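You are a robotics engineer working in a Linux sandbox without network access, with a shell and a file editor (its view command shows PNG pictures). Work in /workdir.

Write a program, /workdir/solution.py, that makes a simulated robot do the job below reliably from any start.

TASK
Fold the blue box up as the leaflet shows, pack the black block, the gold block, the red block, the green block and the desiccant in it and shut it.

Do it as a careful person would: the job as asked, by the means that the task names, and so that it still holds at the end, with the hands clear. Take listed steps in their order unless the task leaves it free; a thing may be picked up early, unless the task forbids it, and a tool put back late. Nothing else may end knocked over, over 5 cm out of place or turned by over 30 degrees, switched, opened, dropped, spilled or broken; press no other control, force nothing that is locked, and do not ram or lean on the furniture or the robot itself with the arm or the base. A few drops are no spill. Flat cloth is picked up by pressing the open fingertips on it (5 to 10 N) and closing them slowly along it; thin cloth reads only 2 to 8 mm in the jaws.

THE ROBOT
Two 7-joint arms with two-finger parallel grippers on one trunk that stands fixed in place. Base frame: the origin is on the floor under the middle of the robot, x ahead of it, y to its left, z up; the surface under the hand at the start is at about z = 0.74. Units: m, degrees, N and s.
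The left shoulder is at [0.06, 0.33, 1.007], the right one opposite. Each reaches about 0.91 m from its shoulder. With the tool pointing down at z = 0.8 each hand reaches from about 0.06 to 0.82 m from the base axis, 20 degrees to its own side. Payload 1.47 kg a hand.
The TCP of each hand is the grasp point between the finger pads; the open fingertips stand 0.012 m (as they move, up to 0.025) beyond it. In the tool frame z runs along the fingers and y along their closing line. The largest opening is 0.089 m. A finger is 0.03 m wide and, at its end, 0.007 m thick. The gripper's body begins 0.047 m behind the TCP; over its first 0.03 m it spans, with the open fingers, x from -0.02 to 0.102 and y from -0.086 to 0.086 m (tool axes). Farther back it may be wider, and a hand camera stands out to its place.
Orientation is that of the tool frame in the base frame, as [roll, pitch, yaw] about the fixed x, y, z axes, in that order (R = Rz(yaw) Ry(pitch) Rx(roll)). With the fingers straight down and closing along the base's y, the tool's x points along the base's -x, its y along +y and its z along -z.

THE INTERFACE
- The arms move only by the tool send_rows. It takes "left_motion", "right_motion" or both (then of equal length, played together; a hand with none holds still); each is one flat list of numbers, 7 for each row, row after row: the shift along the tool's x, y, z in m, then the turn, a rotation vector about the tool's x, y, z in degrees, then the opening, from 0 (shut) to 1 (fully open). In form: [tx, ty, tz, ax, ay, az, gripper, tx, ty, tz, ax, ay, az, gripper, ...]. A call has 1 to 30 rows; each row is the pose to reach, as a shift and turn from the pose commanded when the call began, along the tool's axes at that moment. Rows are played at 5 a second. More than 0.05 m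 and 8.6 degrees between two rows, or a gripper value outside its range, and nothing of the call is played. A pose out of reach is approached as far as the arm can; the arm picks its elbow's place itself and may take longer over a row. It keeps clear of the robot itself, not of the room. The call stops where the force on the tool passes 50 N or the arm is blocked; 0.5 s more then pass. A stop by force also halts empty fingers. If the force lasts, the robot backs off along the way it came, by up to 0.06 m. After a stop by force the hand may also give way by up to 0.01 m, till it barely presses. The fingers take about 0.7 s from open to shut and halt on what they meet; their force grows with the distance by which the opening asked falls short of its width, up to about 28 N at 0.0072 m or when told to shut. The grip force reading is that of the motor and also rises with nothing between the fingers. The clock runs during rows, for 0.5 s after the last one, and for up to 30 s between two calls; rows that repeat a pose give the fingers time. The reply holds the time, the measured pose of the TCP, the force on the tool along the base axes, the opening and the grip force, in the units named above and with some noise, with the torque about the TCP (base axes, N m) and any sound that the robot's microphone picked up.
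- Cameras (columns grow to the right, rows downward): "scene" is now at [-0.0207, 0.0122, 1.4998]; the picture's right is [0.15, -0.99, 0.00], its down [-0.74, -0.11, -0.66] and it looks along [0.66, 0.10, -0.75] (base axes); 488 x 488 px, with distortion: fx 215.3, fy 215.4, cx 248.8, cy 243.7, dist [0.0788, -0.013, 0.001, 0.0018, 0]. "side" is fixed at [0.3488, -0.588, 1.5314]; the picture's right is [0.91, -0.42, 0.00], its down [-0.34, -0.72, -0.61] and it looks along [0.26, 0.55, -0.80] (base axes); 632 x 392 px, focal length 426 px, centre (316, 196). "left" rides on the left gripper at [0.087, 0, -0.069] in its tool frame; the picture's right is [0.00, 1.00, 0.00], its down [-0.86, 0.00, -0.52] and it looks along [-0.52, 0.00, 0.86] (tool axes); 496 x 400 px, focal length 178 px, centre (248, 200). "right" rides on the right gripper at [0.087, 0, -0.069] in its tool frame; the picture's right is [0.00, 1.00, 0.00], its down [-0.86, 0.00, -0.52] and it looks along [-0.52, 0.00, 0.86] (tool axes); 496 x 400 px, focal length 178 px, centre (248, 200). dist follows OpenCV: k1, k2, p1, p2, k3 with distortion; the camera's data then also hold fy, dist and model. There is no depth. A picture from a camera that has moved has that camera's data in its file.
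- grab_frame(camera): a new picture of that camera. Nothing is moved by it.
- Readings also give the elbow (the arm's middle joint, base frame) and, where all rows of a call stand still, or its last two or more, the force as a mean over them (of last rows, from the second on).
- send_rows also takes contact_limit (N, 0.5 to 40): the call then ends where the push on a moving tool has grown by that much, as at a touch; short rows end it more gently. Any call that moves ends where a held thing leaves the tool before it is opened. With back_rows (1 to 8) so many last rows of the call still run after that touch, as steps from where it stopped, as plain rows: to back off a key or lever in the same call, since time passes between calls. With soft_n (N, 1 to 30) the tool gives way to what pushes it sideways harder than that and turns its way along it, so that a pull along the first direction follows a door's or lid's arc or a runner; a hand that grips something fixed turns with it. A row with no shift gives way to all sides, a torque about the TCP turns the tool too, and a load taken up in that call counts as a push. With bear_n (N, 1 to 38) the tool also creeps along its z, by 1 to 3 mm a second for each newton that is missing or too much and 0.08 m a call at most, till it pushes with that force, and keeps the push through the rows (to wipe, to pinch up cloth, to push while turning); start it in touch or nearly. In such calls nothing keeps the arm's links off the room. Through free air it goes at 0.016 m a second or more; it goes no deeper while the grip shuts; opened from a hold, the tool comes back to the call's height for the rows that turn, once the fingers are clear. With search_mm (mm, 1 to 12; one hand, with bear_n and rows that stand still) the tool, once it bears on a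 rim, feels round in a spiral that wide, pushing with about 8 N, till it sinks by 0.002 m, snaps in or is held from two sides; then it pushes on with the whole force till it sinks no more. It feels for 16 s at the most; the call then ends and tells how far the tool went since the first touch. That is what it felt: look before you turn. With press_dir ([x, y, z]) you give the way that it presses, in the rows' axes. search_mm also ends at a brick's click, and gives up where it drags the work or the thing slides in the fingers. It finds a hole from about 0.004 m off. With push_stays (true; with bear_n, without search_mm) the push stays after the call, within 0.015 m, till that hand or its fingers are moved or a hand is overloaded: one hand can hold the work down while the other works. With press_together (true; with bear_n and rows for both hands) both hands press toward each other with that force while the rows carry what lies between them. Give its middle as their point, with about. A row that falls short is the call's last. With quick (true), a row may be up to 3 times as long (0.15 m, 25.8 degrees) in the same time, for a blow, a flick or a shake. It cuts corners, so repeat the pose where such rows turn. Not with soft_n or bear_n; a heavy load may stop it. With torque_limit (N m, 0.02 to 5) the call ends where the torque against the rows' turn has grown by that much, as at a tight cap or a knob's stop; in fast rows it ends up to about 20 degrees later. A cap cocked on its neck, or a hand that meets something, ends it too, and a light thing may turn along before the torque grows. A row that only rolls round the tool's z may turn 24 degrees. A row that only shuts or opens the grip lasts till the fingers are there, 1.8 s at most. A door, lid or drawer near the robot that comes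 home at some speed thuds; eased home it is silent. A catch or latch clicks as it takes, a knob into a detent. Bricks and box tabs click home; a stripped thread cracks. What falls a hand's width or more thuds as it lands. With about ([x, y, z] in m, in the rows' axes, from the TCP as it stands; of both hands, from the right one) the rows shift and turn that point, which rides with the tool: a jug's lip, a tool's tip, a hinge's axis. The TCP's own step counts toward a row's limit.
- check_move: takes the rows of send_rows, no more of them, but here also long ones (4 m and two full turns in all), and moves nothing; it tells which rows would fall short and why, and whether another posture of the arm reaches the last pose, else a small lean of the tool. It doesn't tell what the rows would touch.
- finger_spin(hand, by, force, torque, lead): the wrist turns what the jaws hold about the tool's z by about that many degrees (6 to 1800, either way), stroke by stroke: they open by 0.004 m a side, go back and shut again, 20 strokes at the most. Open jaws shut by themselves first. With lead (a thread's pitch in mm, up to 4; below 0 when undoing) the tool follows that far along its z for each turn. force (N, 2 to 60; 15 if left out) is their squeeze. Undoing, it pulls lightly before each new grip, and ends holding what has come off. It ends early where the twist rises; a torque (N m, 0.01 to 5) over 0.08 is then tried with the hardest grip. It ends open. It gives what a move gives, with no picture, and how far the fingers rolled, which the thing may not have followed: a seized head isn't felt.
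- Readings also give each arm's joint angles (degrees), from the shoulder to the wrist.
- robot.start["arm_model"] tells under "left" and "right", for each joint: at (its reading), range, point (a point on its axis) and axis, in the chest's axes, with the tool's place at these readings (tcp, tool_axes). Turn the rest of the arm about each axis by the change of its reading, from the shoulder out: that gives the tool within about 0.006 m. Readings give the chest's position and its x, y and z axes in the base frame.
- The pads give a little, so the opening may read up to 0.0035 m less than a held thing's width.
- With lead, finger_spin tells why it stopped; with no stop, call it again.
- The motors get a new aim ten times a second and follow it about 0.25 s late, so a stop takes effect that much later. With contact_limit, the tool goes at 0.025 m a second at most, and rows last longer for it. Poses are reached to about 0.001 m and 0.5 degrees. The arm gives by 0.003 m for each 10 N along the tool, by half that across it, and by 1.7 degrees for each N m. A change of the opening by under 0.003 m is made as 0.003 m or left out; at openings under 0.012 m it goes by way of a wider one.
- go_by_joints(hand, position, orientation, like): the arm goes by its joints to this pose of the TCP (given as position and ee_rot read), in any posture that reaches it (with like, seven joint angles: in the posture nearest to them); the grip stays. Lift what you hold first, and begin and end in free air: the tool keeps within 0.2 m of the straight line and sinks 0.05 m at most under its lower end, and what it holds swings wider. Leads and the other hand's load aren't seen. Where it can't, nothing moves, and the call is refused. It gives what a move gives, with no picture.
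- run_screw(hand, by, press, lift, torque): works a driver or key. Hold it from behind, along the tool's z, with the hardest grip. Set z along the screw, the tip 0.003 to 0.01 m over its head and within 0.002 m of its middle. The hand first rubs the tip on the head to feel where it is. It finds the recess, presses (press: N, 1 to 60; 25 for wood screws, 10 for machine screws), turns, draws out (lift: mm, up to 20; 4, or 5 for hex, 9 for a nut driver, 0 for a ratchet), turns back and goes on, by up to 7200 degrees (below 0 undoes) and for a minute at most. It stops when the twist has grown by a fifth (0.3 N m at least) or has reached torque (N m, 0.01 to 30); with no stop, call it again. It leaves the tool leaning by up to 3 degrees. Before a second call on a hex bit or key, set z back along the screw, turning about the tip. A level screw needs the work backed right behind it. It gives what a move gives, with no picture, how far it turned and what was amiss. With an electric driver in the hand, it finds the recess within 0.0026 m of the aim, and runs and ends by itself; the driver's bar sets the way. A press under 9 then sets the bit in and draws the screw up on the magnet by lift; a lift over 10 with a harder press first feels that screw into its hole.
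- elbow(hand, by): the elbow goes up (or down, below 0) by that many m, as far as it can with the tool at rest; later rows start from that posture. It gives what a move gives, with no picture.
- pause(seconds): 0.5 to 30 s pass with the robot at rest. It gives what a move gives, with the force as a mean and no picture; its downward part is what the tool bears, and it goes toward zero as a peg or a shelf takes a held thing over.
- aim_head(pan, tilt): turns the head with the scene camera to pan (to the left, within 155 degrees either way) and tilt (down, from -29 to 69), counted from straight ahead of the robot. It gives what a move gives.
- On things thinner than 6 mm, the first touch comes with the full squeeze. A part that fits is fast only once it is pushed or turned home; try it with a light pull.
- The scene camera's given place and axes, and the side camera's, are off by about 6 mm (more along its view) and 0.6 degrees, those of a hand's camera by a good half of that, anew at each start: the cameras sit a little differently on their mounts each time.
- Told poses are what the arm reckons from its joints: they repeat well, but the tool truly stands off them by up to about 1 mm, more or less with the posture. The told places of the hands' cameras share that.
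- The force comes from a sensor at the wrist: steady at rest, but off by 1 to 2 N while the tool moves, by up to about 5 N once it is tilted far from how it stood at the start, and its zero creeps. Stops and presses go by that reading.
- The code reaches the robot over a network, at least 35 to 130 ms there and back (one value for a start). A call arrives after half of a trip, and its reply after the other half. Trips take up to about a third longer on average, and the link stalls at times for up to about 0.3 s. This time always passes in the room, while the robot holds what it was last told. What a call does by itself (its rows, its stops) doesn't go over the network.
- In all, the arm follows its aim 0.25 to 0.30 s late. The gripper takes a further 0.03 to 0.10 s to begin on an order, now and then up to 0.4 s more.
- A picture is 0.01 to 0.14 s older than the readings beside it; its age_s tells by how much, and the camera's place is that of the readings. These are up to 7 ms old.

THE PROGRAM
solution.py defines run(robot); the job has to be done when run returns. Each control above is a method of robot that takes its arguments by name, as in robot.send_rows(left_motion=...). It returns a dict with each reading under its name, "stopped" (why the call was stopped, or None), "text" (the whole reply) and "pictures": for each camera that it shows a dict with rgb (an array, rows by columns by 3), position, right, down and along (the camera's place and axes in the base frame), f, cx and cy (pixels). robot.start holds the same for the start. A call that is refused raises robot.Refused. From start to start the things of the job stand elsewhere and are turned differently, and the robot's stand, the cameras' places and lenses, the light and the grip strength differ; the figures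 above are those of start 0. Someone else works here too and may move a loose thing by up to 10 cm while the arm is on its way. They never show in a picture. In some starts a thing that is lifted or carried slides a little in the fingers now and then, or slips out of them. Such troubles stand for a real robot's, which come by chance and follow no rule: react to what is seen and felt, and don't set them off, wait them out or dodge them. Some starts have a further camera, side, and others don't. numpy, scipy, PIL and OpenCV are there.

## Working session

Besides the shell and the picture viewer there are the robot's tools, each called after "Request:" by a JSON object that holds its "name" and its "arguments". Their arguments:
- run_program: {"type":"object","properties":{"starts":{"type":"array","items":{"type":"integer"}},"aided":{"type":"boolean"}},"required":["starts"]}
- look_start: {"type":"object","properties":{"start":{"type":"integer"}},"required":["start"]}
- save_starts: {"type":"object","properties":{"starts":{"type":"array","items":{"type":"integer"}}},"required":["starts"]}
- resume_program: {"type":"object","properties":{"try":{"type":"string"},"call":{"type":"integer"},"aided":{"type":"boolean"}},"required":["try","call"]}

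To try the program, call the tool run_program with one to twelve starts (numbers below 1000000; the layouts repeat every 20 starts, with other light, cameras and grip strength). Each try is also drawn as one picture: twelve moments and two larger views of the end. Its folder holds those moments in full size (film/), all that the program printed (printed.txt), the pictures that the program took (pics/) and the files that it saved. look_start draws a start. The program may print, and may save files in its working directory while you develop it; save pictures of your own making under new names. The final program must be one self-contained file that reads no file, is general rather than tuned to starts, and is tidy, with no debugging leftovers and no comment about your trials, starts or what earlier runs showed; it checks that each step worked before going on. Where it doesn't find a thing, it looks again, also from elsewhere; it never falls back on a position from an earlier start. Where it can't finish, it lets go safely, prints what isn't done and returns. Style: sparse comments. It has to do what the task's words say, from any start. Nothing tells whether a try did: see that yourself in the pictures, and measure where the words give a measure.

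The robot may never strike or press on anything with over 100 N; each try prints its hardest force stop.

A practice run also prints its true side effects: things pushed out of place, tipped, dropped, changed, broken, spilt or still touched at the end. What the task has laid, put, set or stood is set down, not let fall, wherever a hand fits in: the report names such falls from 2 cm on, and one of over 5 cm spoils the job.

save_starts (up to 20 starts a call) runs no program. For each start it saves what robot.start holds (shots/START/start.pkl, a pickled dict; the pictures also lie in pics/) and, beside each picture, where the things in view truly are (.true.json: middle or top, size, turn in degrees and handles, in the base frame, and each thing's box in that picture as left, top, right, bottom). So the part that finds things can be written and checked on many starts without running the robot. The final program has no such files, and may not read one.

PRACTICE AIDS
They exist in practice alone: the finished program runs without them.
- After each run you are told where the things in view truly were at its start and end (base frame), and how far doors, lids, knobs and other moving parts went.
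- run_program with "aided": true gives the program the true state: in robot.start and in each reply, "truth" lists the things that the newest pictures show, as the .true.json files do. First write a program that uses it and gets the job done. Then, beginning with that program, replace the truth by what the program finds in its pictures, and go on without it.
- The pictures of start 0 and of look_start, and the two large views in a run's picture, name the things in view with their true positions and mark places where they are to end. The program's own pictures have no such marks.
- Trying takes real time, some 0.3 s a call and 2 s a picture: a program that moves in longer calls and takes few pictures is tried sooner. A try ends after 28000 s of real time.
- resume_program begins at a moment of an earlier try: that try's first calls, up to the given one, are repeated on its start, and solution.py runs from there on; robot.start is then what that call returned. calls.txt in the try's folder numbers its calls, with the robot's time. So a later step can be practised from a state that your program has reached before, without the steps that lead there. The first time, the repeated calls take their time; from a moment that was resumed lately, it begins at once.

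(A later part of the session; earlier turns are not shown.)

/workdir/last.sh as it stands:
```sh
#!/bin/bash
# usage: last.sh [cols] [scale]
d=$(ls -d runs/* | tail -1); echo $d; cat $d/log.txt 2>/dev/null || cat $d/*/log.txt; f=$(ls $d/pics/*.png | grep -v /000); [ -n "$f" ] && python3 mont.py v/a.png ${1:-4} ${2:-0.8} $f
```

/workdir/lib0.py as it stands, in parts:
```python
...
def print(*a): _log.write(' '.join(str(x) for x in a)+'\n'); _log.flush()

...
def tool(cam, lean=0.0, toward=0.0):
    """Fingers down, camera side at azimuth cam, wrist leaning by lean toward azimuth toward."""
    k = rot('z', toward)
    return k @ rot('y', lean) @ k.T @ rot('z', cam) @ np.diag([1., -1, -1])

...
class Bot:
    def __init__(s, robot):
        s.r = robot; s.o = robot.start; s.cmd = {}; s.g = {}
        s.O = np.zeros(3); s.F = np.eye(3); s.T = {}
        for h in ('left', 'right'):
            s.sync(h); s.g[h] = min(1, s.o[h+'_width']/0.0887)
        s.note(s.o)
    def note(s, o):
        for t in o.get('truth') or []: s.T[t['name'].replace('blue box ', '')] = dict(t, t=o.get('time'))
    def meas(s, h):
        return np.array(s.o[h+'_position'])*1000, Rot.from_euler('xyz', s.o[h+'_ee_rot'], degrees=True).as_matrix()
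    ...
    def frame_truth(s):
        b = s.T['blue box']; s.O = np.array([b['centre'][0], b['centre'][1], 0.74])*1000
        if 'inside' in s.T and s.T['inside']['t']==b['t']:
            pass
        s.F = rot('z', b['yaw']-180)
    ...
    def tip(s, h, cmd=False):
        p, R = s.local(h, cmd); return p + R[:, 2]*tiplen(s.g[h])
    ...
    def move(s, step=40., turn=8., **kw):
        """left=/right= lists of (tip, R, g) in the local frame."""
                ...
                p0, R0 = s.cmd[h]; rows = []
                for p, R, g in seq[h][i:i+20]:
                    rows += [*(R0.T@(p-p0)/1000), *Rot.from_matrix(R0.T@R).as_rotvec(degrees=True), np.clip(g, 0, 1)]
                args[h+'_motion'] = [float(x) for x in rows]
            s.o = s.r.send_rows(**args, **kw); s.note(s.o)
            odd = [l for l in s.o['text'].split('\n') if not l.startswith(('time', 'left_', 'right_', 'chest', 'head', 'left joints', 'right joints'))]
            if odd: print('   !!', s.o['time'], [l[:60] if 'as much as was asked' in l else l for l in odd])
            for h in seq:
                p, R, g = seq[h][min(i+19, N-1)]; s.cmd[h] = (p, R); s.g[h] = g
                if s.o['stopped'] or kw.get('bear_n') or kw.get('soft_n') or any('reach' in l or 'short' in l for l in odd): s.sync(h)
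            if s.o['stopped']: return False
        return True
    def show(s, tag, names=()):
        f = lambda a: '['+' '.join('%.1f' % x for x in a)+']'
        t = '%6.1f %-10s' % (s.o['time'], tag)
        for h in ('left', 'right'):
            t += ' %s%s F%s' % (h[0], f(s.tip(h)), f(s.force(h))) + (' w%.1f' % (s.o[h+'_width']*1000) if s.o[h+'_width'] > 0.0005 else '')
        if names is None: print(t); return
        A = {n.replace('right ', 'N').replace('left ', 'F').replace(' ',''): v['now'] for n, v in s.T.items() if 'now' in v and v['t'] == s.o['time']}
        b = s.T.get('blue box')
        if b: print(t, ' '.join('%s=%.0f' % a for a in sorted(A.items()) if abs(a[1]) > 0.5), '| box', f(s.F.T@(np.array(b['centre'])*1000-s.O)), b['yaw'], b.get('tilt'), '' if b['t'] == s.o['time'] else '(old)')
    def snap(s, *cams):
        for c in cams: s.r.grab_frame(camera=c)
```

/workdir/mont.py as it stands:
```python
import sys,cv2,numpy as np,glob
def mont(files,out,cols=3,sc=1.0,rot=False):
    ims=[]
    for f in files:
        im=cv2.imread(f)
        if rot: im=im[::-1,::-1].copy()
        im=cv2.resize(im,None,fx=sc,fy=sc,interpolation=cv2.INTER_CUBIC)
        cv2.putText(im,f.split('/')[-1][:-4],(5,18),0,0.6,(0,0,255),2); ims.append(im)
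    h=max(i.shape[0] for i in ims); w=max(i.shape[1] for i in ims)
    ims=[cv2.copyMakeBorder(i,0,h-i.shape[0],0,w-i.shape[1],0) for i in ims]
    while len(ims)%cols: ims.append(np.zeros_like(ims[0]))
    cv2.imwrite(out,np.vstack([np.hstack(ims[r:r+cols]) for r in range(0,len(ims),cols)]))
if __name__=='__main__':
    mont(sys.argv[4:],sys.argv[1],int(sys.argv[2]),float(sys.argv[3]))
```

Request:
{"name": "run_program", "arguments": {"starts": [10], "aided": true}}

```text
start 10: the program ran to its end; ended at 38 s after 28 calls; force stops 0; side effects: sb box is still touched; picture: runs/006_start10/film.png
truly, at the start (base frame, m): blue box middle [0.46, 0.015, 0.741], turned 169.0 degrees; black block middle [0.695, 0.24, 0.758], turned -84.0 degrees; blue box inside top [0.46, 0.013, 0.743], turned 169.0 degrees; gold block middle [0.617, 0.202, 0.758], turned 144.0 degrees; red block middle [0.639, -0.275, 0.758], turned 136.0 degrees; green block middle [0.642, -0.09, 0.758], turned -64.0 degrees; desiccant middle [0.627, 0.078, 0.754], turned 75.0 degrees; blue box lid middle [0.419, -0.199, 0.741], turned to 0.0 degrees (shut 90.0, open 0.0); blue box back wall middle [0.439, -0.094, 0.741], turned to -0.0 degrees (shut 90.0, open 0.0); blue box left lid wing middle [0.513, -0.22, 0.741], turned to 0.0 degrees (shut 90.0, open 0.0); blue box right lid wing middle [0.324, -0.184, 0.741], turned to 0.0 degrees (shut 90.0, open 0.0); blue box right front ear middle [0.377, 0.145, 0.741], turned to -0.0 degrees (shut 90.0, open 0.0); blue box inner wall middle [0.492, 0.178, 0.741], turned to 0.0 degrees (shut 90.0, open 0.0); blue box wall top middle [0.487, 0.151, 0.741], turned to -0.0 degrees (shut 90.0, open 0.0); blue box lid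 flap middle [0.4, -0.298, 0.741], turned to 0.0 degrees (shut 90.0, open 0.0); blue box front wall middle [0.481, 0.124, 0.741], turned to -0.0 degrees (shut 90.0, open 0.0)
truly, at the end (base frame, m): blue box middle [0.462, 0.014, 0.741], turned 169.0 degrees; black block middle [0.695, 0.24, 0.758], turned -84.0 degrees; blue box inside top [0.461, 0.013, 0.743], turned 169.0 degrees; gold block middle [0.617, 0.202, 0.758], turned 144.0 degrees; red block middle [0.639, -0.275, 0.758], turned 136.0 degrees; green block middle [0.642, -0.09, 0.758], turned -64.0 degrees; desiccant middle [0.627, 0.078, 0.754], turned 75.0 degrees; blue box front wall middle [0.483, 0.124, 0.741], turned to 0.0 degrees (shut 90.0, open 0.0); blue box wall top middle [0.488, 0.151, 0.742], turned to -0.0 degrees (shut 90.0, open 0.0); blue box right side middle [0.357, 0.035, 0.742], turned to 0.0 degrees (shut 90.0, open 0.0); blue box right back ear middle [0.336, -0.074, 0.742], turned to 0.1 degrees (shut 90.0, open 0.0); blue box left front ear middle [0.587, 0.104, 0.742], turned to 0.0 degrees (shut 90.0, open 0.0); blue box inner wall middle [0.493, 0.178, 0.742], turned to -0.0 degrees (shut 90.0, open 0.0); blue box left side middle [0.566, -0.006, 0.741], turned to 0.0 degrees (shut 90.0, open 0.0); blue box right front ear middle [0.379, 0.145, 0.742], turned to 0.1 degrees (shut 90.0, open 0.0); blue box back wall middle [0.44, -0.095, 0.742], turned to -0.0 degrees (shut 90.0, open 0.0)
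truly, parts that move: blue box lid turns from 90 (shut) to 0 (open) degrees: 0 at the start, 0 to 0 on the way, 0 at the end; blue box back wall turns from 90 (shut) to 0 (open) degrees: -0 at the start, -0 to -0 on the way, -0 at the end; blue box left lid wing turns from 90 (shut) to 0 (open) degrees: 0 at the start, 0 to 0 on the way, 0 at the end; blue box right lid wing turns from 90 (shut) to 0 (open) degrees: 0 at the start, 0 to 0 on the way, 0 at the end; blue box right front ear turns from 90 (shut) to 0 (open) degrees: -0 at the start, -0 to 0.1 on the way, 0.1 at the end; blue box inner wall turns from 90 (shut) to 0 (open) degrees: 0 at the start, 0 to 0 on the way, -0 at the end; blue box wall top turns from 90 (shut) to 0 (open) degrees: -0 at the start, -0 to -0 on the way, -0 at the end; blue box lid flap turns from 90 (shut) to 0 (open) degrees: 0 at the start, 0 to 0 on the way, 0 at the end
```

```bash
cd /workdir; ./last.sh
```

```text
runs/006_start10
   0.0 start      l[-65.9 157.5 295.2] F[0.0 0.0 0.0] w88.8 r[5.1 -195.9 278.6] F[0.0 0.0 0.0] w88.8  | box [0.0 0.0 1.0] 169.0 0 
  12.0 over       l[30.2 70.4 14.9] F[-0.3 0.0 0.1] r[-145.1 -50.1 14.5] F[0.1 0.1 0.1]  | box [0.0 0.0 1.0] 169.0 0 
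  15.0 press      l[31.3 70.0 6.3] F[-5.3 1.5 14.6] r[-145.3 -50.4 3.7] F[-0.0 0.2 -0.4]  | box [1.0 0.2 2.0] 169.0 0 
   !! 16.4 ['stopped in row 4 (right hand): the force on the tool changed']
  16.4 table      l[31.3 69.9 6.3] F[-4.9 1.7 14.4] r[-145.7 -50.0 0.3] F[0.2 0.1 -0.2]
   !! 20.2 ['stopped in row 12 (right hand): the force on the tool change']
  20.2 edge       l[31.5 70.0 6.3] F[-4.7 1.2 14.2] r[-133.8 -50.4 2.5] F[-0.6 -0.7 3.5]  | box [1.2 -0.8 1.0] 169.0 0 
  21.1 edge       l[31.5 70.0 6.3] F[-4.5 1.3 14.1] r[-133.6 -50.4 1.7] F[-3.3 -1.6 6.0]  | box [1.2 -0.8 1.0] 169.0 0 
  22.3 th4        l[31.5 69.9 6.3] F[-4.7 1.4 14.0] r[-132.9 -49.8 3.2] F[-0.9 0.1 1.4]  | box [1.2 -0.8 1.0] 169.0 0 
  23.3 th8        l[31.6 69.9 6.3] F[-4.5 1.5 14.1] r[-132.7 -50.3 5.9] F[-0.1 -0.2 -0.2]  | box [1.2 -0.8 1.0] 169.0 0 
  24.3 th15       l[31.6 69.9 6.3] F[-4.4 1.4 14.1] r[-131.4 -50.2 11.5] F[-0.3 0.0 -0.4]  | box [1.2 -0.8 1.0] 169.0 0 
  25.5 th25       l[31.6 69.9 6.3] F[-4.4 1.5 13.8] r[-128.6 -50.0 19.7] F[0.2 0.4 0.1]  | box [1.2 -0.8 1.0] 169.0 0 
  26.7 th35       l[31.7 69.9 6.3] F[-4.3 1.4 14.0] r[-123.5 -50.4 26.7] F[0.5 0.1 -0.3]  | box [1.2 -0.8 1.0] 169.0 0 
  28.1 push       l[31.7 69.9 6.3] F[-4.2 1.2 13.9] r[-110.3 -50.4 23.6] F[-0.3 -0.1 -0.1]  | box [1.2 -0.8 1.0] 169.0 0 
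  29.1 push       l[31.8 69.8 6.3] F[-4.4 1.1 13.9] r[-100.3 -50.0 23.2] F[0.1 0.1 0.2]  | box [1.2 -0.8 1.0] 169.0 0 
  30.3 push       l[31.9 69.8 6.3] F[-4.0 1.0 13.9] r[-89.6 -49.8 23.5] F[-0.0 0.1 -0.2]  | box [1.2 -0.8 1.0] 169.0 0 
  32.3 rel        l[31.9 69.8 6.3] F[-4.0 1.8 15.1] r[-145.7 -50.4 23.2] F[0.4 0.4 -0.2]  | box [1.2 -0.8 1.0] 169.0 0 
  37.8 wait       l[31.8 69.7 6.2] F[-4.2 1.6 15.2] r[-145.3 -50.4 23.2] F[0.2 0.4 0.1]  | box [2.2 -0.6 1.0] 169.0 0 
```

```bash
cd /workdir; cat > st.py <<'EOF'

def run(robot):
    B = Bot(robot); B.frame_truth(); B.show('start')
    B.move(left=((0, 60, 150), tool(180), 0), right=((-100, -200, 150), tool(180), 0))
    B.move(left=((0, 60, 100), tool(300, 10, 90)), right=((-100, -200, 100), tool(90)))
    B.move(left=((0, 60, 100), tool(60, 10, 90)), right=((-100, -200, 100), tool(0)))
    B.move(left=((30, 70, 8), tool(90, 15, 90)), right=((-105, -50, 25), tool(-90), 1)); B.show('over')
    B.move(left=[(None,)]*8, bear_n=15, push_stays=True, press_dir=list(B.cmd['left'][1].T@[0,0,-1.])); B.show('press')
    for lean in (4, 10):
        R = tool(-90, lean, 180)
        off = R[:, 1]*44.4*np.sign(-R[0, 1])
        P = lambda u, z: (np.array((u, -50, z))-off, R, 1)
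        B.move(right=P(-136, 20)); B.move(right=P(-136, 5))
        B.move(right=P(-136, -3), contact_limit=2, step=2); print('table', B.tip('right')+off)
        z = (B.tip('right')+off)[2]-0.3
        B.move(right=P(-136, z))
        B.move(right=P(-120, z), contact_limit=2, step=1); B.show('edge'); print('edge', B.tip('right')+off)
        u = (B.tip('right')+off)[0]+1.5
        B.move(right=P(u, z)); B.show('edge')
        B.snap('right')
        for th in (3, 6, 10, 15, 25):
            a = np.radians(th)
            B.move(right=P(u+48.5*(1-np.cos(a)), z+48.5*np.sin(a)), step=3); B.show('th%d' % th)
        B.snap('right')
        B.move(right=P(-145, 25), step=10); B.show('rel')
EOF
cat lib0.py st.py > solution.py
```

```text
(no output)
```

Request:
{"name": "run_program", "arguments": {"starts": [10], "aided": true}}

```text
start 10: the program ran to its end; ended at 38 s after 33 calls; force stops 0; side effects: sb box is still touched; picture: runs/007_start10/film.png
truly, at the start (base frame, m): blue box middle [0.46, 0.015, 0.741], turned 169.0 degrees; black block middle [0.695, 0.24, 0.758], turned -84.0 degrees; blue box inside top [0.46, 0.013, 0.743], turned 169.0 degrees; gold block middle [0.617, 0.202, 0.758], turned 144.0 degrees; red block middle [0.639, -0.275, 0.758], turned 136.0 degrees; green block middle [0.642, -0.09, 0.758], turned -64.0 degrees; desiccant middle [0.627, 0.078, 0.754], turned 75.0 degrees; blue box lid middle [0.419, -0.199, 0.741], turned to 0.0 degrees (shut 90.0, open 0.0); blue box back wall middle [0.439, -0.094, 0.741], turned to -0.0 degrees (shut 90.0, open 0.0); blue box left lid wing middle [0.513, -0.22, 0.741], turned to 0.0 degrees (shut 90.0, open 0.0); blue box right lid wing middle [0.324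, -0.184, 0.741], turned to 0.0 degrees (shut 90.0, open 0.0); blue box right front ear middle [0.377, 0.145, 0.741], turned to -0.0 degrees (shut 90.0, open 0.0); blue box inner wall middle [0.492, 0.178, 0.741], turned to 0.0 degrees (shut 90.0, open 0.0); blue box wall top middle [0.487, 0.151, 0.741], turned to -0.0 degrees (shut 90.0, open 0.0); blue box lid flap middle [0.4, -0.298, 0.741], turned to 0.0 degrees (shut 90.0, open 0.0); blue box front wall middle [0.481, 0.124, 0.741], turned to -0.0 degrees (shut 90.0, open 0.0)
truly, at the end (base frame, m): blue box middle [0.462, 0.014, 0.742], turned 169.0 degrees; black block middle [0.695, 0.24, 0.758], turned -84.0 degrees; blue box inside top [0.461, 0.013, 0.743], turned 169.0 degrees; gold block middle [0.617, 0.202, 0.758], turned 144.0 degrees; red block middle [0.639, -0.275, 0.758], turned 136.0 degrees; green block middle [0.642, -0.09, 0.758], turned -64.0 degrees; desiccant middle [0.627, 0.078, 0.754], turned 75.0 degrees; blue box front wall middle [0.483, 0.124, 0.741], turned to 0.0 degrees (shut 90.0, open 0.0); blue box right side middle [0.357, 0.035, 0.742], turned to 0.0 degrees (shut 90.0, open 0.0); blue box right back ear middle [0.337, -0.074, 0.742], turned to -0.0 degrees (shut 90.0, open 0.0); blue box wall top middle [0.488, 0.151, 0.742], turned to -0.0 degrees (shut 90.0, open 0.0); blue box left front ear middle [0.587, 0.105, 0.742], turned to 0.0 degrees (shut 90.0, open 0.0); blue box inner wall middle [0.494, 0.178, 0.742], turned to -0.0 degrees (shut 90.0, open 0.0); blue box left side middle [0.566, -0.006, 0.742], turned to 0.0 degrees (shut 90.0, open 0.0); blue box back wall middle [0.44, -0.095, 0.742], turned to -0.0 degrees (shut 90.0, open 0.0); blue box right front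 ear middle [0.379, 0.145, 0.741], turned to 0.0 degrees (shut 90.0, open 0.0)
truly, parts that move: blue box lid turns from 90 (shut) to 0 (open) degrees: 0 at the start, 0 to 0 on the way, 0 at the end; blue box back wall turns from 90 (shut) to 0 (open) degrees: -0 at the start, -0 to -0 on the way, -0 at the end; blue box left lid wing turns from 90 (shut) to 0 (open) degrees: 0 at the start, 0 to 0 on the way, 0 at the end; blue box right lid wing turns from 90 (shut) to 0 (open) degrees: 0 at the start, 0 to 0 on the way, 0 at the end; blue box right front ear turns from 90 (shut) to 0 (open) degrees: -0 at the start, -0 to -0 on the way, 0 at the end; blue box inner wall turns from 90 (shut) to 0 (open) degrees: 0 at the start, 0 to 0 on the way, -0 at the end; blue box wall top turns from 90 (shut) to 0 (open) degrees: -0 at the start, -0 to -0 on the way, -0 at the end; blue box lid flap turns from 90 (shut) to 0 (open) degrees: 0 at the start, 0 to 0 on the way, 0 at the end
```

```bash
cd /workdir; ./last.sh
```

```text
runs/007_start10
   0.0 start      l[-65.9 157.5 295.2] F[0.0 0.0 0.0] w88.8 r[5.1 -195.9 278.6] F[0.0 0.0 0.0] w88.8  | box [0.0 0.0 1.0] 169.0 0 
  12.0 over       l[30.1 69.9 7.7] F[-0.3 0.4 0.1] r[-104.7 -49.8 24.8] F[0.3 0.4 0.3] w88.8  | box [0.0 0.0 1.0] 169.0 0 
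  14.2 press      l[31.2 69.5 6.3] F[-5.6 0.7 16.3] r[-105.7 -50.0 24.7] F[0.4 -0.2 0.0] w88.8  | box [1.2 -0.8 2.0] 169.0 0 
   !! 17.3 ['stopped in row 4 (right hand): the force on the tool changed']
table [-136.5133438   -50.27204663    0.53172752]
   !! 19.1 ['stopped in row 2 (right hand): the force on the tool changed']
  19.1 edge       l[31.4 69.6 6.3] F[-4.4 0.5 14.4] r[-91.6 -50.2 4.2] F[-0.0 0.1 -0.1] w88.8  | box [1.2 -0.8 2.0] 169.0 0 
edge [-135.91809438  -50.15576156    1.13914019]
  19.9 edge       l[31.4 69.6 6.3] F[-4.2 0.4 14.3] r[-90.1 -49.7 3.4] F[-1.5 0.1 3.7] w88.8  | box [1.2 -0.8 2.0] 169.0 0 
  20.8 th3        l[31.4 69.6 6.3] F[-4.5 0.6 14.3] r[-89.5 -49.3 4.2] F[0.0 0.8 -0.5] w88.8  | box [1.2 -0.8 2.0] 169.0 0 
  21.6 th6        l[31.4 69.6 6.3] F[-4.1 0.4 14.4] r[-89.8 -49.7 7.3] F[-0.0 0.1 -0.1] w88.8  | box [1.2 -0.8 2.0] 169.0 0 
  22.6 th10       l[31.5 69.6 6.3] F[-4.4 0.5 14.2] r[-88.8 -49.5 10.7] F[0.1 0.0 -0.4] w88.8  | box [1.2 -0.8 2.0] 169.0 0 
  23.6 th15       l[31.5 69.6 6.3] F[-4.1 0.4 14.0] r[-88.2 -49.9 14.9] F[0.1 0.2 -0.3] w88.8  | box [1.2 -0.8 2.0] 169.0 0 
  24.8 th25       l[31.5 69.6 6.3] F[-4.1 0.3 14.2] r[-85.2 -49.5 23.0] F[0.4 -0.2 -0.3] w88.8  | box [1.2 -0.8 2.0] 169.0 0 
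  25.9 rel        l[31.6 69.6 6.3] F[-3.7 0.5 15.5] r[-100.9 -50.4 26.7] F[0.0 0.0 -0.2] w88.8  | box [1.2 -0.8 2.0] 169.0 0 
   !! 28.8 ['stopped in row 4 (right hand): the force on the tool changed']
table [-136.06876243  -49.5606581     1.16769927]
   !! 30.8 ['stopped in row 3 (right hand): the force on the tool changed']
  30.8 edge       l[31.7 69.5 6.3] F[-3.4 0.6 14.9] r[-90.5 -50.2 9.0] F[0.4 -0.0 0.3] w88.8  | box [2.2 -0.6 2.0] 169.0 0 
edge [-134.20918723  -50.21790999    1.26769927]
  31.6 edge       l[31.8 69.5 6.3] F[-3.3 0.5 14.8] r[-89.5 -49.8 9.1] F[-1.5 0.2 2.6] w88.8  | box [2.2 -0.6 2.0] 169.0 0 
  32.5 th3        l[31.8 69.5 6.3] F[-3.4 0.7 15.1] r[-88.6 -49.7 11.1] F[-0.1 0.1 -0.4] w88.8  | box [2.2 -0.6 2.0] 169.0 0 
  33.3 th6        l[31.8 69.5 6.3] F[-3.3 0.5 15.0] r[-89.4 -49.9 13.4] F[0.1 0.2 -0.2] w88.8  | box [2.2 -0.6 2.0] 169.0 0 
  34.3 th10       l[31.8 69.5 6.3] F[-3.3 0.5 15.1] r[-88.2 -50.4 16.8] F[-0.1 -0.1 -0.3] w88.8  | box [2.2 -0.6 2.0] 169.0 0 
  35.3 th15       l[31.8 69.5 6.3] F[-3.2 0.4 15.2] r[-87.5 -50.2 20.2] F[-0.1 -0.1 -0.3] w88.8  | box [2.2 -0.6 2.0] 169.0 0 
  36.5 th25       l[31.8 69.5 6.3] F[-3.1 0.7 15.1] r[-84.8 -50.0 28.8] F[0.6 -0.3 0.0] w88.8  | box [2.2 -0.6 2.0] 169.0 0 
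  37.6 rel        l[31.9 69.5 6.3] F[-3.1 0.7 14.9] r[-101.2 -50.7 32.4] F[0.2 0.2 0.2] w88.8  | box [2.2 -0.6 2.0] 169.0 0 
```

```bash
cd /workdir; python3 - <<'EOF'
s=open('lib0.py').read()
s=s.replace("""                p, R, g = seq[h][min(i+19, N-1)]; s.cmd[h] = (p, R); s.g[h] = g
                if s.o['stopped'] or kw""","""                old = s.cmd[h]
                p, R, g = seq[h][min(i+19, N-1)]; s.cmd[h] = (p, R); s.g[h] = g
                if s.o['stopped'] and "row's line" in s.o['stopped']:
                    k = i+int(s.o['stopped'].split()[3])-1; a = old if k == i else seq[h][k-1]; b = seq[h][k]
                    d = b[0]-a[0]; t = (s.meas(h)[0]-a[0])@d/max(d@d, 1e-9)
                    s.cmd[h] = (a[0]+d*t, b[1]); s.g[h] = b[2]
                elif s.o['stopped'] or kw""")
s=s.replace("def show(s, tag, names=()):","def show(s, tag, names=(), hands=('left', 'right')):").replace("""        for h in ('left', 'right'):
            t +=""","""        for h in hands:
            t +=""")
open('lib0.py','w').write(s)
EOF
cat > st.py <<'EOF'

def run(robot):
    B = Bot(robot); B.frame_truth(); B.show('start')
    B.move(left=((0, 60, 150), tool(180), 0), right=((-100, -200, 150), tool(180), 0))
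    B.move(left=((0, 60, 100), tool(300, 10, 90)), right=((-100, -200, 100), tool(90)))
    B.move(left=((0, 60, 100), tool(60, 10, 90)), right=((-100, -200, 100), tool(0)))
    B.move(left=((30, 70, 8), tool(90, 15, 90)), right=((-105, -50, 25), tool(-90), 1)); B.show('over')
    B.move(left=[(None,)]*8, bear_n=15, push_stays=True, press_dir=list(B.cmd['left'][1].T@[0,0,-1.])); B.show('press')
    for lean in (4, 12):
        R = tool(-90, lean, 180)
        off = R[:, 1]*44.4*np.sign(-R[0, 1])
        P = lambda u, z: (np.array((u, -50, z))-off, R, 1)
        def sh(t): B.show(t+str(np.round(B.tip('right')+off, 1))+str(np.round(B.tip('right', True)+off, 1)), hands=['right'])
        B.move(right=P(-136, 20)); B.move(right=P(-136, 5))
        B.move(right=P(-136, -3), contact_limit=2, step=2); sh('table')
        z = (B.tip('right')+off)[2]-0.3
        for u in (-131, -129, -128, -127, -126, -125):
            B.move(right=P(u, z)); sh('in')
        B.snap('right')
        for th in (2, 4, 6, 10, 15, 25):
            a = np.radians(th)
            B.move(right=P(u+48.5*(1-np.cos(a)), z+48.5*np.sin(a)), step=3); sh('th%d' % th)
        B.snap('right')
        B.move(right=P(-145, 25), step=10); sh('rel')
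EOF
cat lib0.py st.py > solution.py
```

```text
(no output)
```

Request:
{"name": "run_program", "arguments": {"starts": [10], "aided": true}}

```text
start 10: the program ran to its end; ended at 44 s after 41 calls; force stops 0; side effects: sb box is still touched; picture: runs/008_start10/film.png
truly, at the start (base frame, m): blue box middle [0.46, 0.015, 0.741], turned 169.0 degrees; black block middle [0.695, 0.24, 0.758], turned -84.0 degrees; blue box inside top [0.46, 0.013, 0.743], turned 169.0 degrees; gold block middle [0.617, 0.202, 0.758], turned 144.0 degrees; red block middle [0.639, -0.275, 0.758], turned 136.0 degrees; green block middle [0.642, -0.09, 0.758], turned -64.0 degrees; desiccant middle [0.627, 0.078, 0.754], turned 75.0 degrees; blue box lid middle [0.419, -0.199, 0.741], turned to 0.0 degrees (shut 90.0, open 0.0); blue box back wall middle [0.439, -0.094, 0.741], turned to -0.0 degrees (shut 90.0, open 0.0); blue box left lid wing middle [0.513, -0.22, 0.741], turned to 0.0 degrees (shut 90.0, open 0.0); blue box right lid wing middle [0.324, -0.184, 0.741], turned to 0.0 degrees (shut 90.0, open 0.0); blue box right front ear middle [0.377, 0.145, 0.741], turned to -0.0 degrees (shut 90.0, open 0.0); blue box inner wall middle [0.492, 0.178, 0.741], turned to 0.0 degrees (shut 90.0, open 0.0); blue box wall top middle [0.487, 0.151, 0.741], turned to -0.0 degrees (shut 90.0, open 0.0); blue box lid flap middle [0.4, -0.298, 0.741], turned to 0.0 degrees (shut 90.0, open 0.0); blue box front wall middle [0.481, 0.124, 0.741], turned to -0.0 degrees (shut 90.0, open 0.0)
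truly, at the end (base frame, m): blue box middle [0.464, 0.013, 0.742], turned 170.0 degrees; black block middle [0.695, 0.24, 0.758], turned -84.0 degrees; blue box inside top [0.464, 0.011, 0.743], turned 170.0 degrees; gold block middle [0.617, 0.202, 0.758], turned 144.0 degrees; red block middle [0.639, -0.275, 0.758], turned 136.0 degrees; green block middle [0.642, -0.09, 0.758], turned -64.0 degrees; desiccant middle [0.627, 0.078, 0.754], turned 75.0 degrees; blue box front wall middle [0.484, 0.123, 0.742], turned to 1.0 degrees (shut 90.0, open 0.0); blue box right side middle [0.359, 0.032, 0.742], turned to 1.3 degrees (shut 90.0, open 0.0); blue box wall top middle [0.489, 0.15, 0.742], turned to -0.0 degrees (shut 90.0, open 0.0); blue box right back ear middle [0.34, -0.077, 0.742], turned to -0.0 degrees (shut 90.0, open 0.0); blue box left front ear middle [0.588, 0.105, 0.742], turned to 1.3 degrees (shut 90.0, open 0.0); blue box inner wall middle [0.494, 0.177, 0.743], turned to -0.0 degrees (shut 90.0, open 0.0); blue box left side middle [0.568, -0.006, 0.742], turned to 0.0 degrees (shut 90.0, open 0.0); blue box back wall middle [0.444, -0.096, 0.742], turned to -0.2 degrees (shut 90.0, open 0.0); blue box right front ear middle [0.38, 0.143, 0.743], turned to 1.2 degrees (shut 90.0, open 0.0)
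truly, parts that move: blue box lid turns from 90 (shut) to 0 (open) degrees: 0 at the start, 0 to 0 on the way, 0 at the end; blue box back wall turns from 90 (shut) to 0 (open) degrees: -0 at the start, -1.1 to -0 on the way, -0.2 at the end; blue box left lid wing turns from 90 (shut) to 0 (open) degrees: 0 at the start, 0 to 0 on the way, 0 at the end; blue box right lid wing turns from 90 (shut) to 0 (open) degrees: 0 at the start, 0 to 0 on the way, 0 at the end; blue box right front ear turns from 90 (shut) to 0 (open) degrees: -0 at the start, -0 to 1.2 on the way, 1.2 at the end; blue box inner wall turns from 90 (shut) to 0 (open) degrees: 0 at the start, 0 to 0 on the way, -0 at the end; blue box wall top turns from 90 (shut) to 0 (open) degrees: -0 at the start, -0 to -0 on the way, -0 at the end; blue box lid flap turns from 90 (shut) to 0 (open) degrees: 0 at the start, 0 to 0 on the way, 0 at the end
```

```bash
cd /workdir; ./last.sh
```

```text
runs/008_start10
   0.0 start      l[-65.9 157.5 295.2] F[0.0 0.0 0.0] w88.8 r[5.1 -195.9 278.6] F[0.0 0.0 0.0] w88.8  | box [0.0 0.0 1.0] 169.0 0 
  12.0 over       l[29.8 70.3 7.6] F[-0.3 0.0 0.0] r[-104.7 -49.8 24.3] F[0.2 0.1 0.2] w88.3  | box [0.0 0.0 1.0] 169.0 0 
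  14.2 press      l[31.0 70.0 6.5] F[-5.1 1.9 14.6] r[-105.5 -50.4 24.9] F[0.5 0.1 -0.2] w88.8  | box [1.2 -0.8 2.0] 169.0 0 
   !! 17.3 ['stopped in row 4 (right hand): the force on the tool changed']
  17.3 table[-136.6  -50.2    0.5][-136.   -50.     0.5] r[-92.3 -50.2 3.6] F[0.5 0.2 0.5] w88.8  | box [1.2 -0.8 2.0] 169.0 0 
  18.1 in[-131.8  -50.3    0.3][-131.   -50.     0.2] r[-87.6 -50.3 3.4] F[-1.2 -0.5 1.9] w88.8  | box [1.2 -0.8 2.0] 169.0 0 
  18.9 in[-128.9  -49.8    0.5][-129.   -50.     0.2] r[-84.6 -49.8 3.6] F[-0.2 -0.1 0.1] w88.8  | box [1.2 -0.8 2.0] 169.0 0 
  19.7 in[-128.3  -50.2    0.3][-128.   -50.     0.2] r[-84.0 -50.2 3.4] F[-0.3 0.9 1.3] w88.8  | box [1.2 -0.8 2.0] 169.0 0 
  20.5 in[-128.1  -50.5    0.3][-127.   -50.     0.2] r[-83.8 -50.5 3.4] F[-1.4 0.0 0.4] w88.8  | box [1.2 -0.8 2.0] 169.0 0 
  21.3 in[-127.   -50.6    0.4][-126.   -50.     0.2] r[-82.7 -50.6 3.5] F[-2.2 -0.7 0.3] w88.8  | box [2.2 -0.6 2.0] 169.0 0 
  22.1 in[-126.6  -50.8    0.4][-125.   -50.     0.2] r[-82.3 -50.8 3.5] F[-3.0 -1.0 0.4] w88.8  | box [2.2 -0.6 2.0] 169.0 0 
  23.0 th2[-126.   -51.2    0.8][-125.   -50.     1.9] r[-81.7 -51.2 3.9] F[-2.7 -0.8 -0.8] w88.8  | box [3.1 -0.4 2.0] 169.0 0 
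  23.8 th4[-126.2  -50.6    2.7][-124.9  -50.     3.6] r[-81.9 -50.6 5.8] F[-1.8 -1.2 -0.9] w88.8 Nside=2 | box [3.1 -0.4 2.0] 169.0 0 
  24.6 th6[-125.7  -50.5    4.9][-124.7  -50.     5.3] r[-81.4 -50.5 8.0] F[-1.9 -0.5 -0.9] w88.8 Ffrontear=1 Nside=3 backwall=-1 frontwall=1 | box [3.1 -0.4 3.0] 169.0 1 
  25.7 th10[-124.3  -50.6    8.5][-124.3  -50.     8.7] r[-80.0 -50.6 11.6] F[0.1 -0.1 -0.3] w88.8 Ffrontear=1 Nfrontear=1 Nside=1 frontwall=1 | box [3.3 -1.4 2.0] 170.0 0 
  26.7 th15[-123.6  -50.4   12.5][-123.3  -50.    12.8] r[-79.3 -50.4 15.6] F[0.5 -0.0 -0.3] w88.8 Ffrontear=1 Nfrontear=1 Nside=1 frontwall=1 | box [3.3 -1.4 2.0] 170.0 0 
  27.9 th25[-120.5  -50.2   20.8][-120.5  -50.    20.7] r[-76.2 -50.2 23.9] F[0.3 0.1 -0.1] w88.8 Ffrontear=1 Nfrontear=1 Nside=1 frontwall=1 | box [3.3 -1.4 2.0] 170.0 0 
  29.2 rel[-144.9  -50.4   24.7][-145.  -50.   25.] r[-100.6 -50.4 27.8] F[0.2 0.1 0.0] w88.8 Ffrontear=1 Nfrontear=1 Nside=1 frontwall=1 | box [3.3 -1.4 2.0] 170.0 0 
   !! 32.1 ['stopped in row 4 (right hand): the force on the tool changed']
  32.1 table[-136.1  -50.4    1.2][-136.   -50.     1.2] r[-92.7 -50.4 10.5] F[-0.3 -0.3 0.6] w88.8 Ffrontear=1 Nfrontear=1 Nside=1 frontwall=1 | box [3.3 -1.4 2.0] 170.0 0 
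  32.9 in[-130.9  -50.4    1. ][-131.   -50.     0.9] r[-87.5 -50.4 10.3] F[-1.1 -0.5 1.9] w88.8 Ffrontear=1 Nfrontear=1 Nside=1 frontwall=1 | box [3.3 -1.4 2.0] 170.0 0 
  33.7 in[-129.3  -50.3    1.4][-129.   -50.     0.9] r[-85.9 -50.3 10.7] F[-0.8 0.4 0.5] w88.8 Ffrontear=1 Nfrontear=1 Nside=1 frontwall=1 | box [3.3 -1.4 2.0] 170.0 0 
  34.5 in[-128.5  -50.2    1.4][-128.   -50.     0.9] r[-85.1 -50.2 10.7] F[-0.4 0.3 0.0] w88.8 Ffrontear=1 Nfrontear=1 Nside=1 frontwall=1 | box [3.3 -1.4 2.0] 170.0 0 
  35.3 in[-127.2  -50.     1.4][-127.   -50.     0.9] r[-83.8 -50.0 10.7] F[-0.8 0.1 1.4] w88.8 Ffrontear=1 Nfrontear=1 Nside=1 frontwall=1 | box [3.3 -1.4 2.0] 170.0 0 
  36.2 in[-126.3  -50.2    1.2][-126.   -50.     0.9] r[-82.8 -50.2 10.5] F[-0.4 -0.2 0.4] w88.8 Ffrontear=1 Nfrontear=1 Nside=1 frontwall=1 | box [4.3 -1.2 2.0] 170.0 0 
  37.0 in[-125.4  -50.     1.5][-125.   -50.     0.9] r[-82.0 -50.0 10.8] F[-0.4 0.1 0.2] w88.8 Ffrontear=1 Nfrontear=1 Nside=1 frontwall=1 | box [4.3 -1.2 2.0] 170.0 0 
  37.9 th2[-124.8  -50.8    2.2][-125.   -50.     2.6] r[-81.4 -50.8 11.5] F[-1.3 0.7 -1.1] w88.8 Ffrontear=1 Nfrontear=1 Nside=1 backwall=-1 frontwall=1 | box [4.3 -1.2 2.0] 170.0 0 
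  38.7 th4[-124.5  -51.1    4.8][-124.9  -50.     4.3] r[-81.1 -51.1 14.1] F[-0.1 0.1 -0.2] w88.8 Ffrontear=1 Nfrontear=1 Nside=1 frontwall=1 | box [4.3 -1.2 2.0] 170.0 0 
  39.5 th6[-124.1  -50.4    6.2][-124.7  -50.     6. ] r[-80.6 -50.4 15.5] F[0.2 0.0 0.1] w88.3 Ffrontear=1 Nfrontear=1 Nside=1 frontwall=1 | box [4.3 -1.2 2.0] 170.0 0 
  40.5 th10[-124.4  -50.3    9.6][-124.3  -50.     9.3] r[-81.0 -50.3 18.9] F[0.0 -0.2 -0.2] w88.8 Ffrontear=1 Nfrontear=1 Nside=1 frontwall=1 | box [4.3 -1.2 2.0] 170.0 0 
  41.5 th15[-123.5  -50.3   13.2][-123.3  -50.    13.5] r[-80.1 -50.3 22.5] F[0.1 -0.3 0.0] w88.8 Ffrontear=1 Nfrontear=1 Nside=1 frontwall=1 | box [4.3 -1.2 2.0] 170.0 0 
  42.7 th25[-119.9  -50.1   21.8][-120.5  -50.    21.4] r[-76.5 -50.1 31.1] F[0.2 0.2 -0.3] w88.8 Ffrontear=1 Nfrontear=1 Nside=1 frontwall=1 | box [4.3 -1.2 2.0] 170.0 0 
  44.0 rel[-145.   -50.1   24.4][-145.  -50.   25.] r[-101.6 -50.1 33.7] F[0.2 0.4 -0.3] w88.8 Ffrontear=1 Nfrontear=1 Nside=1 frontwall=1 | box [4.3 -1.2 2.0] 170.0 0 
```

```bash
cd /workdir; cat > st.py <<'EOF'

def span(po, pi, cam):
    po, pi = np.array(po, float), np.array(pi, float)
    d = pi-po; w = np.linalg.norm(d); x = np.array([np.cos(np.radians(cam)), np.sin(np.radians(cam)), 0])
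    z = np.cross(x, d/w); z *= -np.sign(z[2])
    return (po+pi)/2, np.column_stack([x, np.cross(z, x), z]), min(w/88.8, 1)

def run(robot):
    B = Bot(robot); B.frame_truth(); B.show('start')
    B.move(left=((0, 200, 150), tool(180), 0), right=((-100, -100, 150), tool(180), 1))
    B.move(right=((-100, -100, 100), tool(90)))
    B.move(right=((-100, -100, 100), tool(0)))
    P = lambda uo, zo, ui, zi: span((uo, 0, zo), (ui, 0, zi), -90)
    def sh(t): B.show(t+' M%s' % np.round(B.F.T@B.o['right_moment'], 2), hands=['right'])
    B.move(right=P(-135, 20, -46.3, 23)); B.move(right=P(-135, 4, -46.3, 6.5)); sh('over')
    B.move(right=P(-135, -2, -46.3, 0.5), step=3); sh('press')
    B.move(right=P(-129.5, -1.5, -48, 0.5), step=3); sh('close')
    B.move(right=P(-129.5, -0.5, -52, 0.5), step=3); sh('close')
    for th, ui in ((4, -54), (8, -56), (15, -58), (25, -60), (35, -60), (45, -58)):
        a = np.radians(th); uo, zo = -81.5-48*np.cos(a), -1+48*np.sin(a)
        ph = np.arctan2(zo-1, ui-uo)
        B.move(right=P(uo, zo, ui, 0.5+5*max(0, np.sin(ph))), step=3); sh('th%d' % th)
    B.snap('right')
    B.move(right=P(uo-15, zo+8, ui, 3), step=5); sh('rel')
    B.o = robot.pause(seconds=3); B.note(B.o); sh('wait')
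    B.snap('right')
EOF
cat lib0.py st.py > solution.py
```

```text
(no output)
```

Request:
{"name": "run_program", "arguments": {"starts": [10], "aided": true}}

```text
start 10: the program ran to its end; ended at 28 s after 18 calls; force stops 0; side effects: sb box is still touched; picture: runs/009_start10/film.png
truly, at the start (base frame, m): blue box middle [0.46, 0.015, 0.741], turned 169.0 degrees; black block middle [0.695, 0.24, 0.758], turned -84.0 degrees; blue box inside top [0.46, 0.013, 0.743], turned 169.0 degrees; gold block middle [0.617, 0.202, 0.758], turned 144.0 degrees; red block middle [0.639, -0.275, 0.758], turned 136.0 degrees; green block middle [0.642, -0.09, 0.758], turned -64.0 degrees; desiccant middle [0.627, 0.078, 0.754], turned 75.0 degrees; blue box lid middle [0.419, -0.199, 0.741], turned to 0.0 degrees (shut 90.0, open 0.0); blue box back wall middle [0.439, -0.094, 0.741], turned to -0.0 degrees (shut 90.0, open 0.0); blue box left lid wing middle [0.513, -0.22, 0.741], turned to 0.0 degrees (shut 90.0, open 0.0); blue box right lid wing middle [0.324, -0.184, 0.741], turned to 0.0 degrees (shut 90.0, open 0.0); blue box right front ear middle [0.377, 0.145, 0.741], turned to -0.0 degrees (shut 90.0, open 0.0); blue box inner wall middle [0.492, 0.178, 0.741], turned to 0.0 degrees (shut 90.0, open 0.0); blue box wall top middle [0.487, 0.151, 0.741], turned to -0.0 degrees (shut 90.0, open 0.0); blue box lid flap middle [0.4, -0.298, 0.741], turned to 0.0 degrees (shut 90.0, open 0.0); blue box front wall middle [0.481, 0.124, 0.741], turned to -0.0 degrees (shut 90.0, open 0.0)
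truly, at the end (base frame, m): blue box middle [0.457, 0.016, 0.741], turned 169.0 degrees; black block middle [0.695, 0.24, 0.758], turned -84.0 degrees; blue box inside top [0.457, 0.015, 0.743], turned 169.0 degrees; gold block middle [0.617, 0.202, 0.758], turned 144.0 degrees; red block middle [0.639, -0.275, 0.758], turned 136.0 degrees; green block middle [0.642, -0.09, 0.758], turned -64.0 degrees; desiccant middle [0.627, 0.078, 0.754], turned 75.0 degrees; blue box right side middle [0.353, 0.036, 0.742], turned to 0.5 degrees (shut 90.0, open 0.0); blue box right back ear middle [0.333, -0.073, 0.742], turned to 0.2 degrees (shut 90.0, open 0.0); blue box right front ear middle [0.374, 0.146, 0.742], turned to -0.0 degrees (shut 90.0, open 0.0); blue box back wall middle [0.437, -0.093, 0.741], turned to 0.0 degrees (shut 90.0, open 0.0); blue box front wall middle [0.478, 0.126, 0.742], turned to 0.1 degrees (shut 90.0, open 0.0); blue box wall top middle [0.483, 0.153, 0.742], turned to -0.0 degrees (shut 90.0, open 0.0); blue box inner wall middle [0.488, 0.18, 0.742], turned to -0.0 degrees (shut 90.0, open 0.0); blue box left side middle [0.562, -0.004, 0.742], turned to 0.0 degrees (shut 90.0, open 0.0); blue box left front ear middle [0.582, 0.107, 0.742], turned to -0.0 degrees (shut 90.0, open 0.0)
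truly, parts that move: blue box lid turns from 90 (shut) to 0 (open) degrees: 0 at the start, 0 to 0 on the way, 0 at the end; blue box back wall turns from 90 (shut) to 0 (open) degrees: -0 at the start, -0 to -0 on the way, 0 at the end; blue box left lid wing turns from 90 (shut) to 0 (open) degrees: 0 at the start, 0 to 0 on the way, 0 at the end; blue box right lid wing turns from 90 (shut) to 0 (open) degrees: 0 at the start, 0 to 0 on the way, 0 at the end; blue box right front ear turns from 90 (shut) to 0 (open) degrees: -0 at the start, -0 to -0 on the way, -0 at the end; blue box inner wall turns from 90 (shut) to 0 (open) degrees: 0 at the start, 0 to 0 on the way, -0 at the end; blue box wall top turns from 90 (shut) to 0 (open) degrees: -0 at the start, -0 to -0 on the way, -0 at the end; blue box lid flap turns from 90 (shut) to 0 (open) degrees: 0 at the start, 0 to 0 on the way, 0 at the end
```

```bash
cd /workdir; ./last.sh
```

```text
runs/009_start10
   0.0 start      l[-65.9 157.5 295.2] F[0.0 0.0 0.0] w88.8 r[5.1 -195.9 278.6] F[0.0 0.0 0.0] w88.8  | box [0.0 0.0 1.0] 169.0 0 
  12.8 over M[ 0.01 -0.01  0.  ] r[-90.9 -0.6 3.9] F[-0.1 -0.1 -0.4] w88.8  | box [0.0 0.0 1.0] 169.0 0 
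  13.8 press M[-0.02  0.05 -0.03] r[-90.2 0.0 1.6] F[-0.6 -2.1 6.5] w89.2  | box [1.0 0.2 1.0] 169.0 0 
  15.2 close M[0.02 0.06 0.03] r[-88.7 1.2 1.2] F[-0.9 0.7 3.9] w83.3  | box [3.9 0.8 1.0] 169.0 0 
  16.6 close M[-0.01 -0.21  0.01] r[-88.9 0.5 1.6] F[2.0 0.1 3.9] w78.9  | box [2.9 0.6 1.0] 169.0 0 
  17.3 th4 M[ 0.   -0.16 -0.01] r[-90.4 0.9 3.1] F[2.0 -0.4 3.6] w76.8  | box [1.0 0.2 1.0] 169.0 0 
  18.7 th8 M[-0.06 -0.13 -0.01] r[-91.5 0.7 5.1] F[1.6 -0.6 3.8] w74.3  | box [-0.2 1.0 1.0] 169.0 0 
  19.7 th15 M[-0.02 -0.14 -0.01] r[-92.1 0.4 7.8] F[1.8 -0.5 3.8] w71.5  | box [-1.2 0.8 1.0] 169.0 0 
  20.7 th25 M[-0.1  -0.18  0.03] r[-91.0 0.3 12.0] F[1.5 0.2 4.4] w67.6  | box [-2.2 0.6 1.0] 169.0 0 
  22.2 th35 M[-0.05 -0.16  0.04] r[-89.0 0.2 16.1] F[1.3 0.9 3.4] w65.1  | box [-3.1 0.4 1.0] 169.0 0 
  23.3 th45 M[-0.03  0.03  0.01] r[-86.4 0.1 18.6] F[0.4 0.3 2.5] w64.9  | box [-3.1 0.4 1.0] 169.0 0 
  24.4 rel M[-0.   -0.13 -0.04] r[-92.7 -0.3 23.1] F[1.1 -1.0 2.6] w82.3  | box [-2.2 0.6 1.0] 169.0 0 
  28.0 wait M[ 0.01 -0.13 -0.05] r[-92.9 -0.2 23.0] F[1.3 -1.0 2.8] w82.3  | box [-3.1 0.4 1.0] 169.0 0 
```

```bash
cd /workdir; cat > st.py <<'EOF'

def run(robot):
    B = Bot(robot); B.frame_truth(); B.show('start')
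    B.move(left=((0, 60, 150), tool(180), 0.8), right=((-100, -200, 150), tool(180), 0.3))
    B.move(right=((-100, -200, 100), tool(90)))
    B.move(right=((-100, -200, 100), tool(0)))
    B.move(left=((0, 60, 100), tool(270)))
    B.move(left=((0, 60, 100), tool(0)))
    B.move(left=((40, 20, 12), tool(0, 0, 0), 1), right=((-125, -20, 25), tool(-90, 12, 180))); B.show('over')
    B.move(left=[(None,)]*8, bear_n=25, push_stays=True, press_dir=list(B.cmd['left'][1].T@[0,0,-1.])); B.show('press')
    R = tool(-90, 12, 180); g = 0.3
    off = R[:, 1]*44.4*g*np.sign(-R[0, 1])
    P = lambda u, z: (np.array((u, -20, z))-off, R, g)
    def sh(t): B.show(t+str(np.round(B.tip('right')+off, 1)), hands=['right'])
    B.move(right=P(-136, 20)); B.move(right=P(-136, 5))
    B.move(right=P(-136, -3), contact_limit=2, step=2); sh('table')
    z = (B.tip('right')+off)[2]-0.3
    for u in (-131, -129, -127, -126, -125):
        B.move(right=P(u, z)); sh('in')
    for th in (3, 6, 10, 15, 25, 35, 45, 55):
        a = np.radians(th)
        B.move(right=[P(u+46*(1-np.cos(a)), z+47*np.sin(a))]*3, step=3); sh('th%d' % th)
    B.snap('right')
    B.move(right=P(-135, 42), step=10); sh('rel')
    B.snap('right')
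    B.move(right=[P(-140, 60), P(-160, 60), P(-160, 25)])
    g = 0; R = tool(-90); off = np.array([6, 0, 0])
    B.move(right=P(-150, 25))
    for u in (-105, -95, -83, -75):
        B.move(right=[P(u, 25)]*3, step=10); sh('push')
        B.move(right=P(-135, 25), step=10); sh('rel')
    B.o = robot.pause(seconds=5); B.note(B.o); B.show('wait')
    B.snap('right', 'left')
EOF
cat lib0.py st.py > solution.py
```

```text
(no output)
```

Request:
{"name": "run_program", "arguments": {"starts": [10], "aided": true}}

```text
start 10: the program ran to its end; ended at 57 s after 39 calls; force stops 0; side effects: sb box is still touched; picture: runs/010_start10/film.png
truly, at the start (base frame, m): blue box middle [0.46, 0.015, 0.741], turned 169.0 degrees; black block middle [0.695, 0.24, 0.758], turned -84.0 degrees; blue box inside top [0.46, 0.013, 0.743], turned 169.0 degrees; gold block middle [0.617, 0.202, 0.758], turned 144.0 degrees; red block middle [0.639, -0.275, 0.758], turned 136.0 degrees; green block middle [0.642, -0.09, 0.758], turned -64.0 degrees; desiccant middle [0.627, 0.078, 0.754], turned 75.0 degrees; blue box lid middle [0.419, -0.199, 0.741], turned to 0.0 degrees (shut 90.0, open 0.0); blue box back wall middle [0.439, -0.094, 0.741], turned to -0.0 degrees (shut 90.0, open 0.0); blue box left lid wing middle [0.513, -0.22, 0.741], turned to 0.0 degrees (shut 90.0, open 0.0); blue box right lid wing middle [0.324, -0.184, 0.741], turned to 0.0 degrees (shut 90.0, open 0.0); blue box right front ear middle [0.377, 0.145, 0.741], turned to -0.0 degrees (shut 90.0, open 0.0); blue box inner wall middle [0.492, 0.178, 0.741], turned to 0.0 degrees (shut 90.0, open 0.0); blue box wall top middle [0.487, 0.151, 0.741], turned to -0.0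 degrees (shut 90.0, open 0.0); blue box lid flap middle [0.4, -0.298, 0.741], turned to 0.0 degrees (shut 90.0, open 0.0); blue box front wall middle [0.481, 0.124, 0.741], turned to -0.0 degrees (shut 90.0, open 0.0)
truly, at the end (base frame, m): blue box middle [0.464, 0.013, 0.741], turned 169.0 degrees; black block middle [0.695, 0.24, 0.758], turned -84.0 degrees; blue box inside top [0.464, 0.011, 0.743], turned 169.0 degrees; gold block middle [0.617, 0.202, 0.758], turned 144.0 degrees; red block middle [0.639, -0.275, 0.758], turned 136.0 degrees; green block middle [0.642, -0.09, 0.758], turned -64.0 degrees; desiccant middle [0.627, 0.078, 0.754], turned 75.0 degrees; blue box right side middle [0.36, 0.033, 0.742], turned to 0.9 degrees (shut 90.0, open 0.0); blue box left side middle [0.568, -0.007, 0.741], turned to 0.0 degrees (shut 90.0, open 0.0); blue box front wall middle [0.485, 0.122, 0.742], turned to 0.0 degrees (shut 90.0, open 0.0); blue box right back ear middle [0.339, -0.076, 0.742], turned to 0.0 degrees (shut 90.0, open 0.0); blue box left front ear middle [0.589, 0.103, 0.742], turned to 0.0 degrees (shut 90.0, open 0.0); blue box wall top middle [0.49, 0.149, 0.742], turned to -0.0 degrees (shut 90.0, open 0.0); blue box back wall middle [0.443, -0.096, 0.741], turned to 0.0 degrees (shut 90.0, open 0.0); blue box right front ear middle [0.381, 0.143, 0.742], turned to -0.0 degrees (shut 90.0, open 0.0); blue box left back ear middle [0.547, -0.116, 0.742], turned to 0.0 degrees (shut 90.0, open 0.0)
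truly, parts that move: blue box lid turns from 90 (shut) to 0 (open) degrees: 0 at the start, 0 to 0 on the way, 0 at the end; blue box back wall turns from 90 (shut) to 0 (open) degrees: -0 at the start, -0 to -0 on the way, 0 at the end; blue box left lid wing turns from 90 (shut) to 0 (open) degrees: 0 at the start, 0 to 0 on the way, 0 at the end; blue box right lid wing turns from 90 (shut) to 0 (open) degrees: 0 at the start, 0 to 0 on the way, 0 at the end; blue box right front ear turns from 90 (shut) to 0 (open) degrees: -0 at the start, -0 to -0 on the way, -0 at the end; blue box inner wall turns from 90 (shut) to 0 (open) degrees: 0 at the start, 0 to 0 on the way, 0 at the end; blue box wall top turns from 90 (shut) to 0 (open) degrees: -0 at the start, -0 to -0 on the way, -0 at the end; blue box lid flap turns from 90 (shut) to 0 (open) degrees: 0 at the start, 0 to 0 on the way, 0 at the end
```

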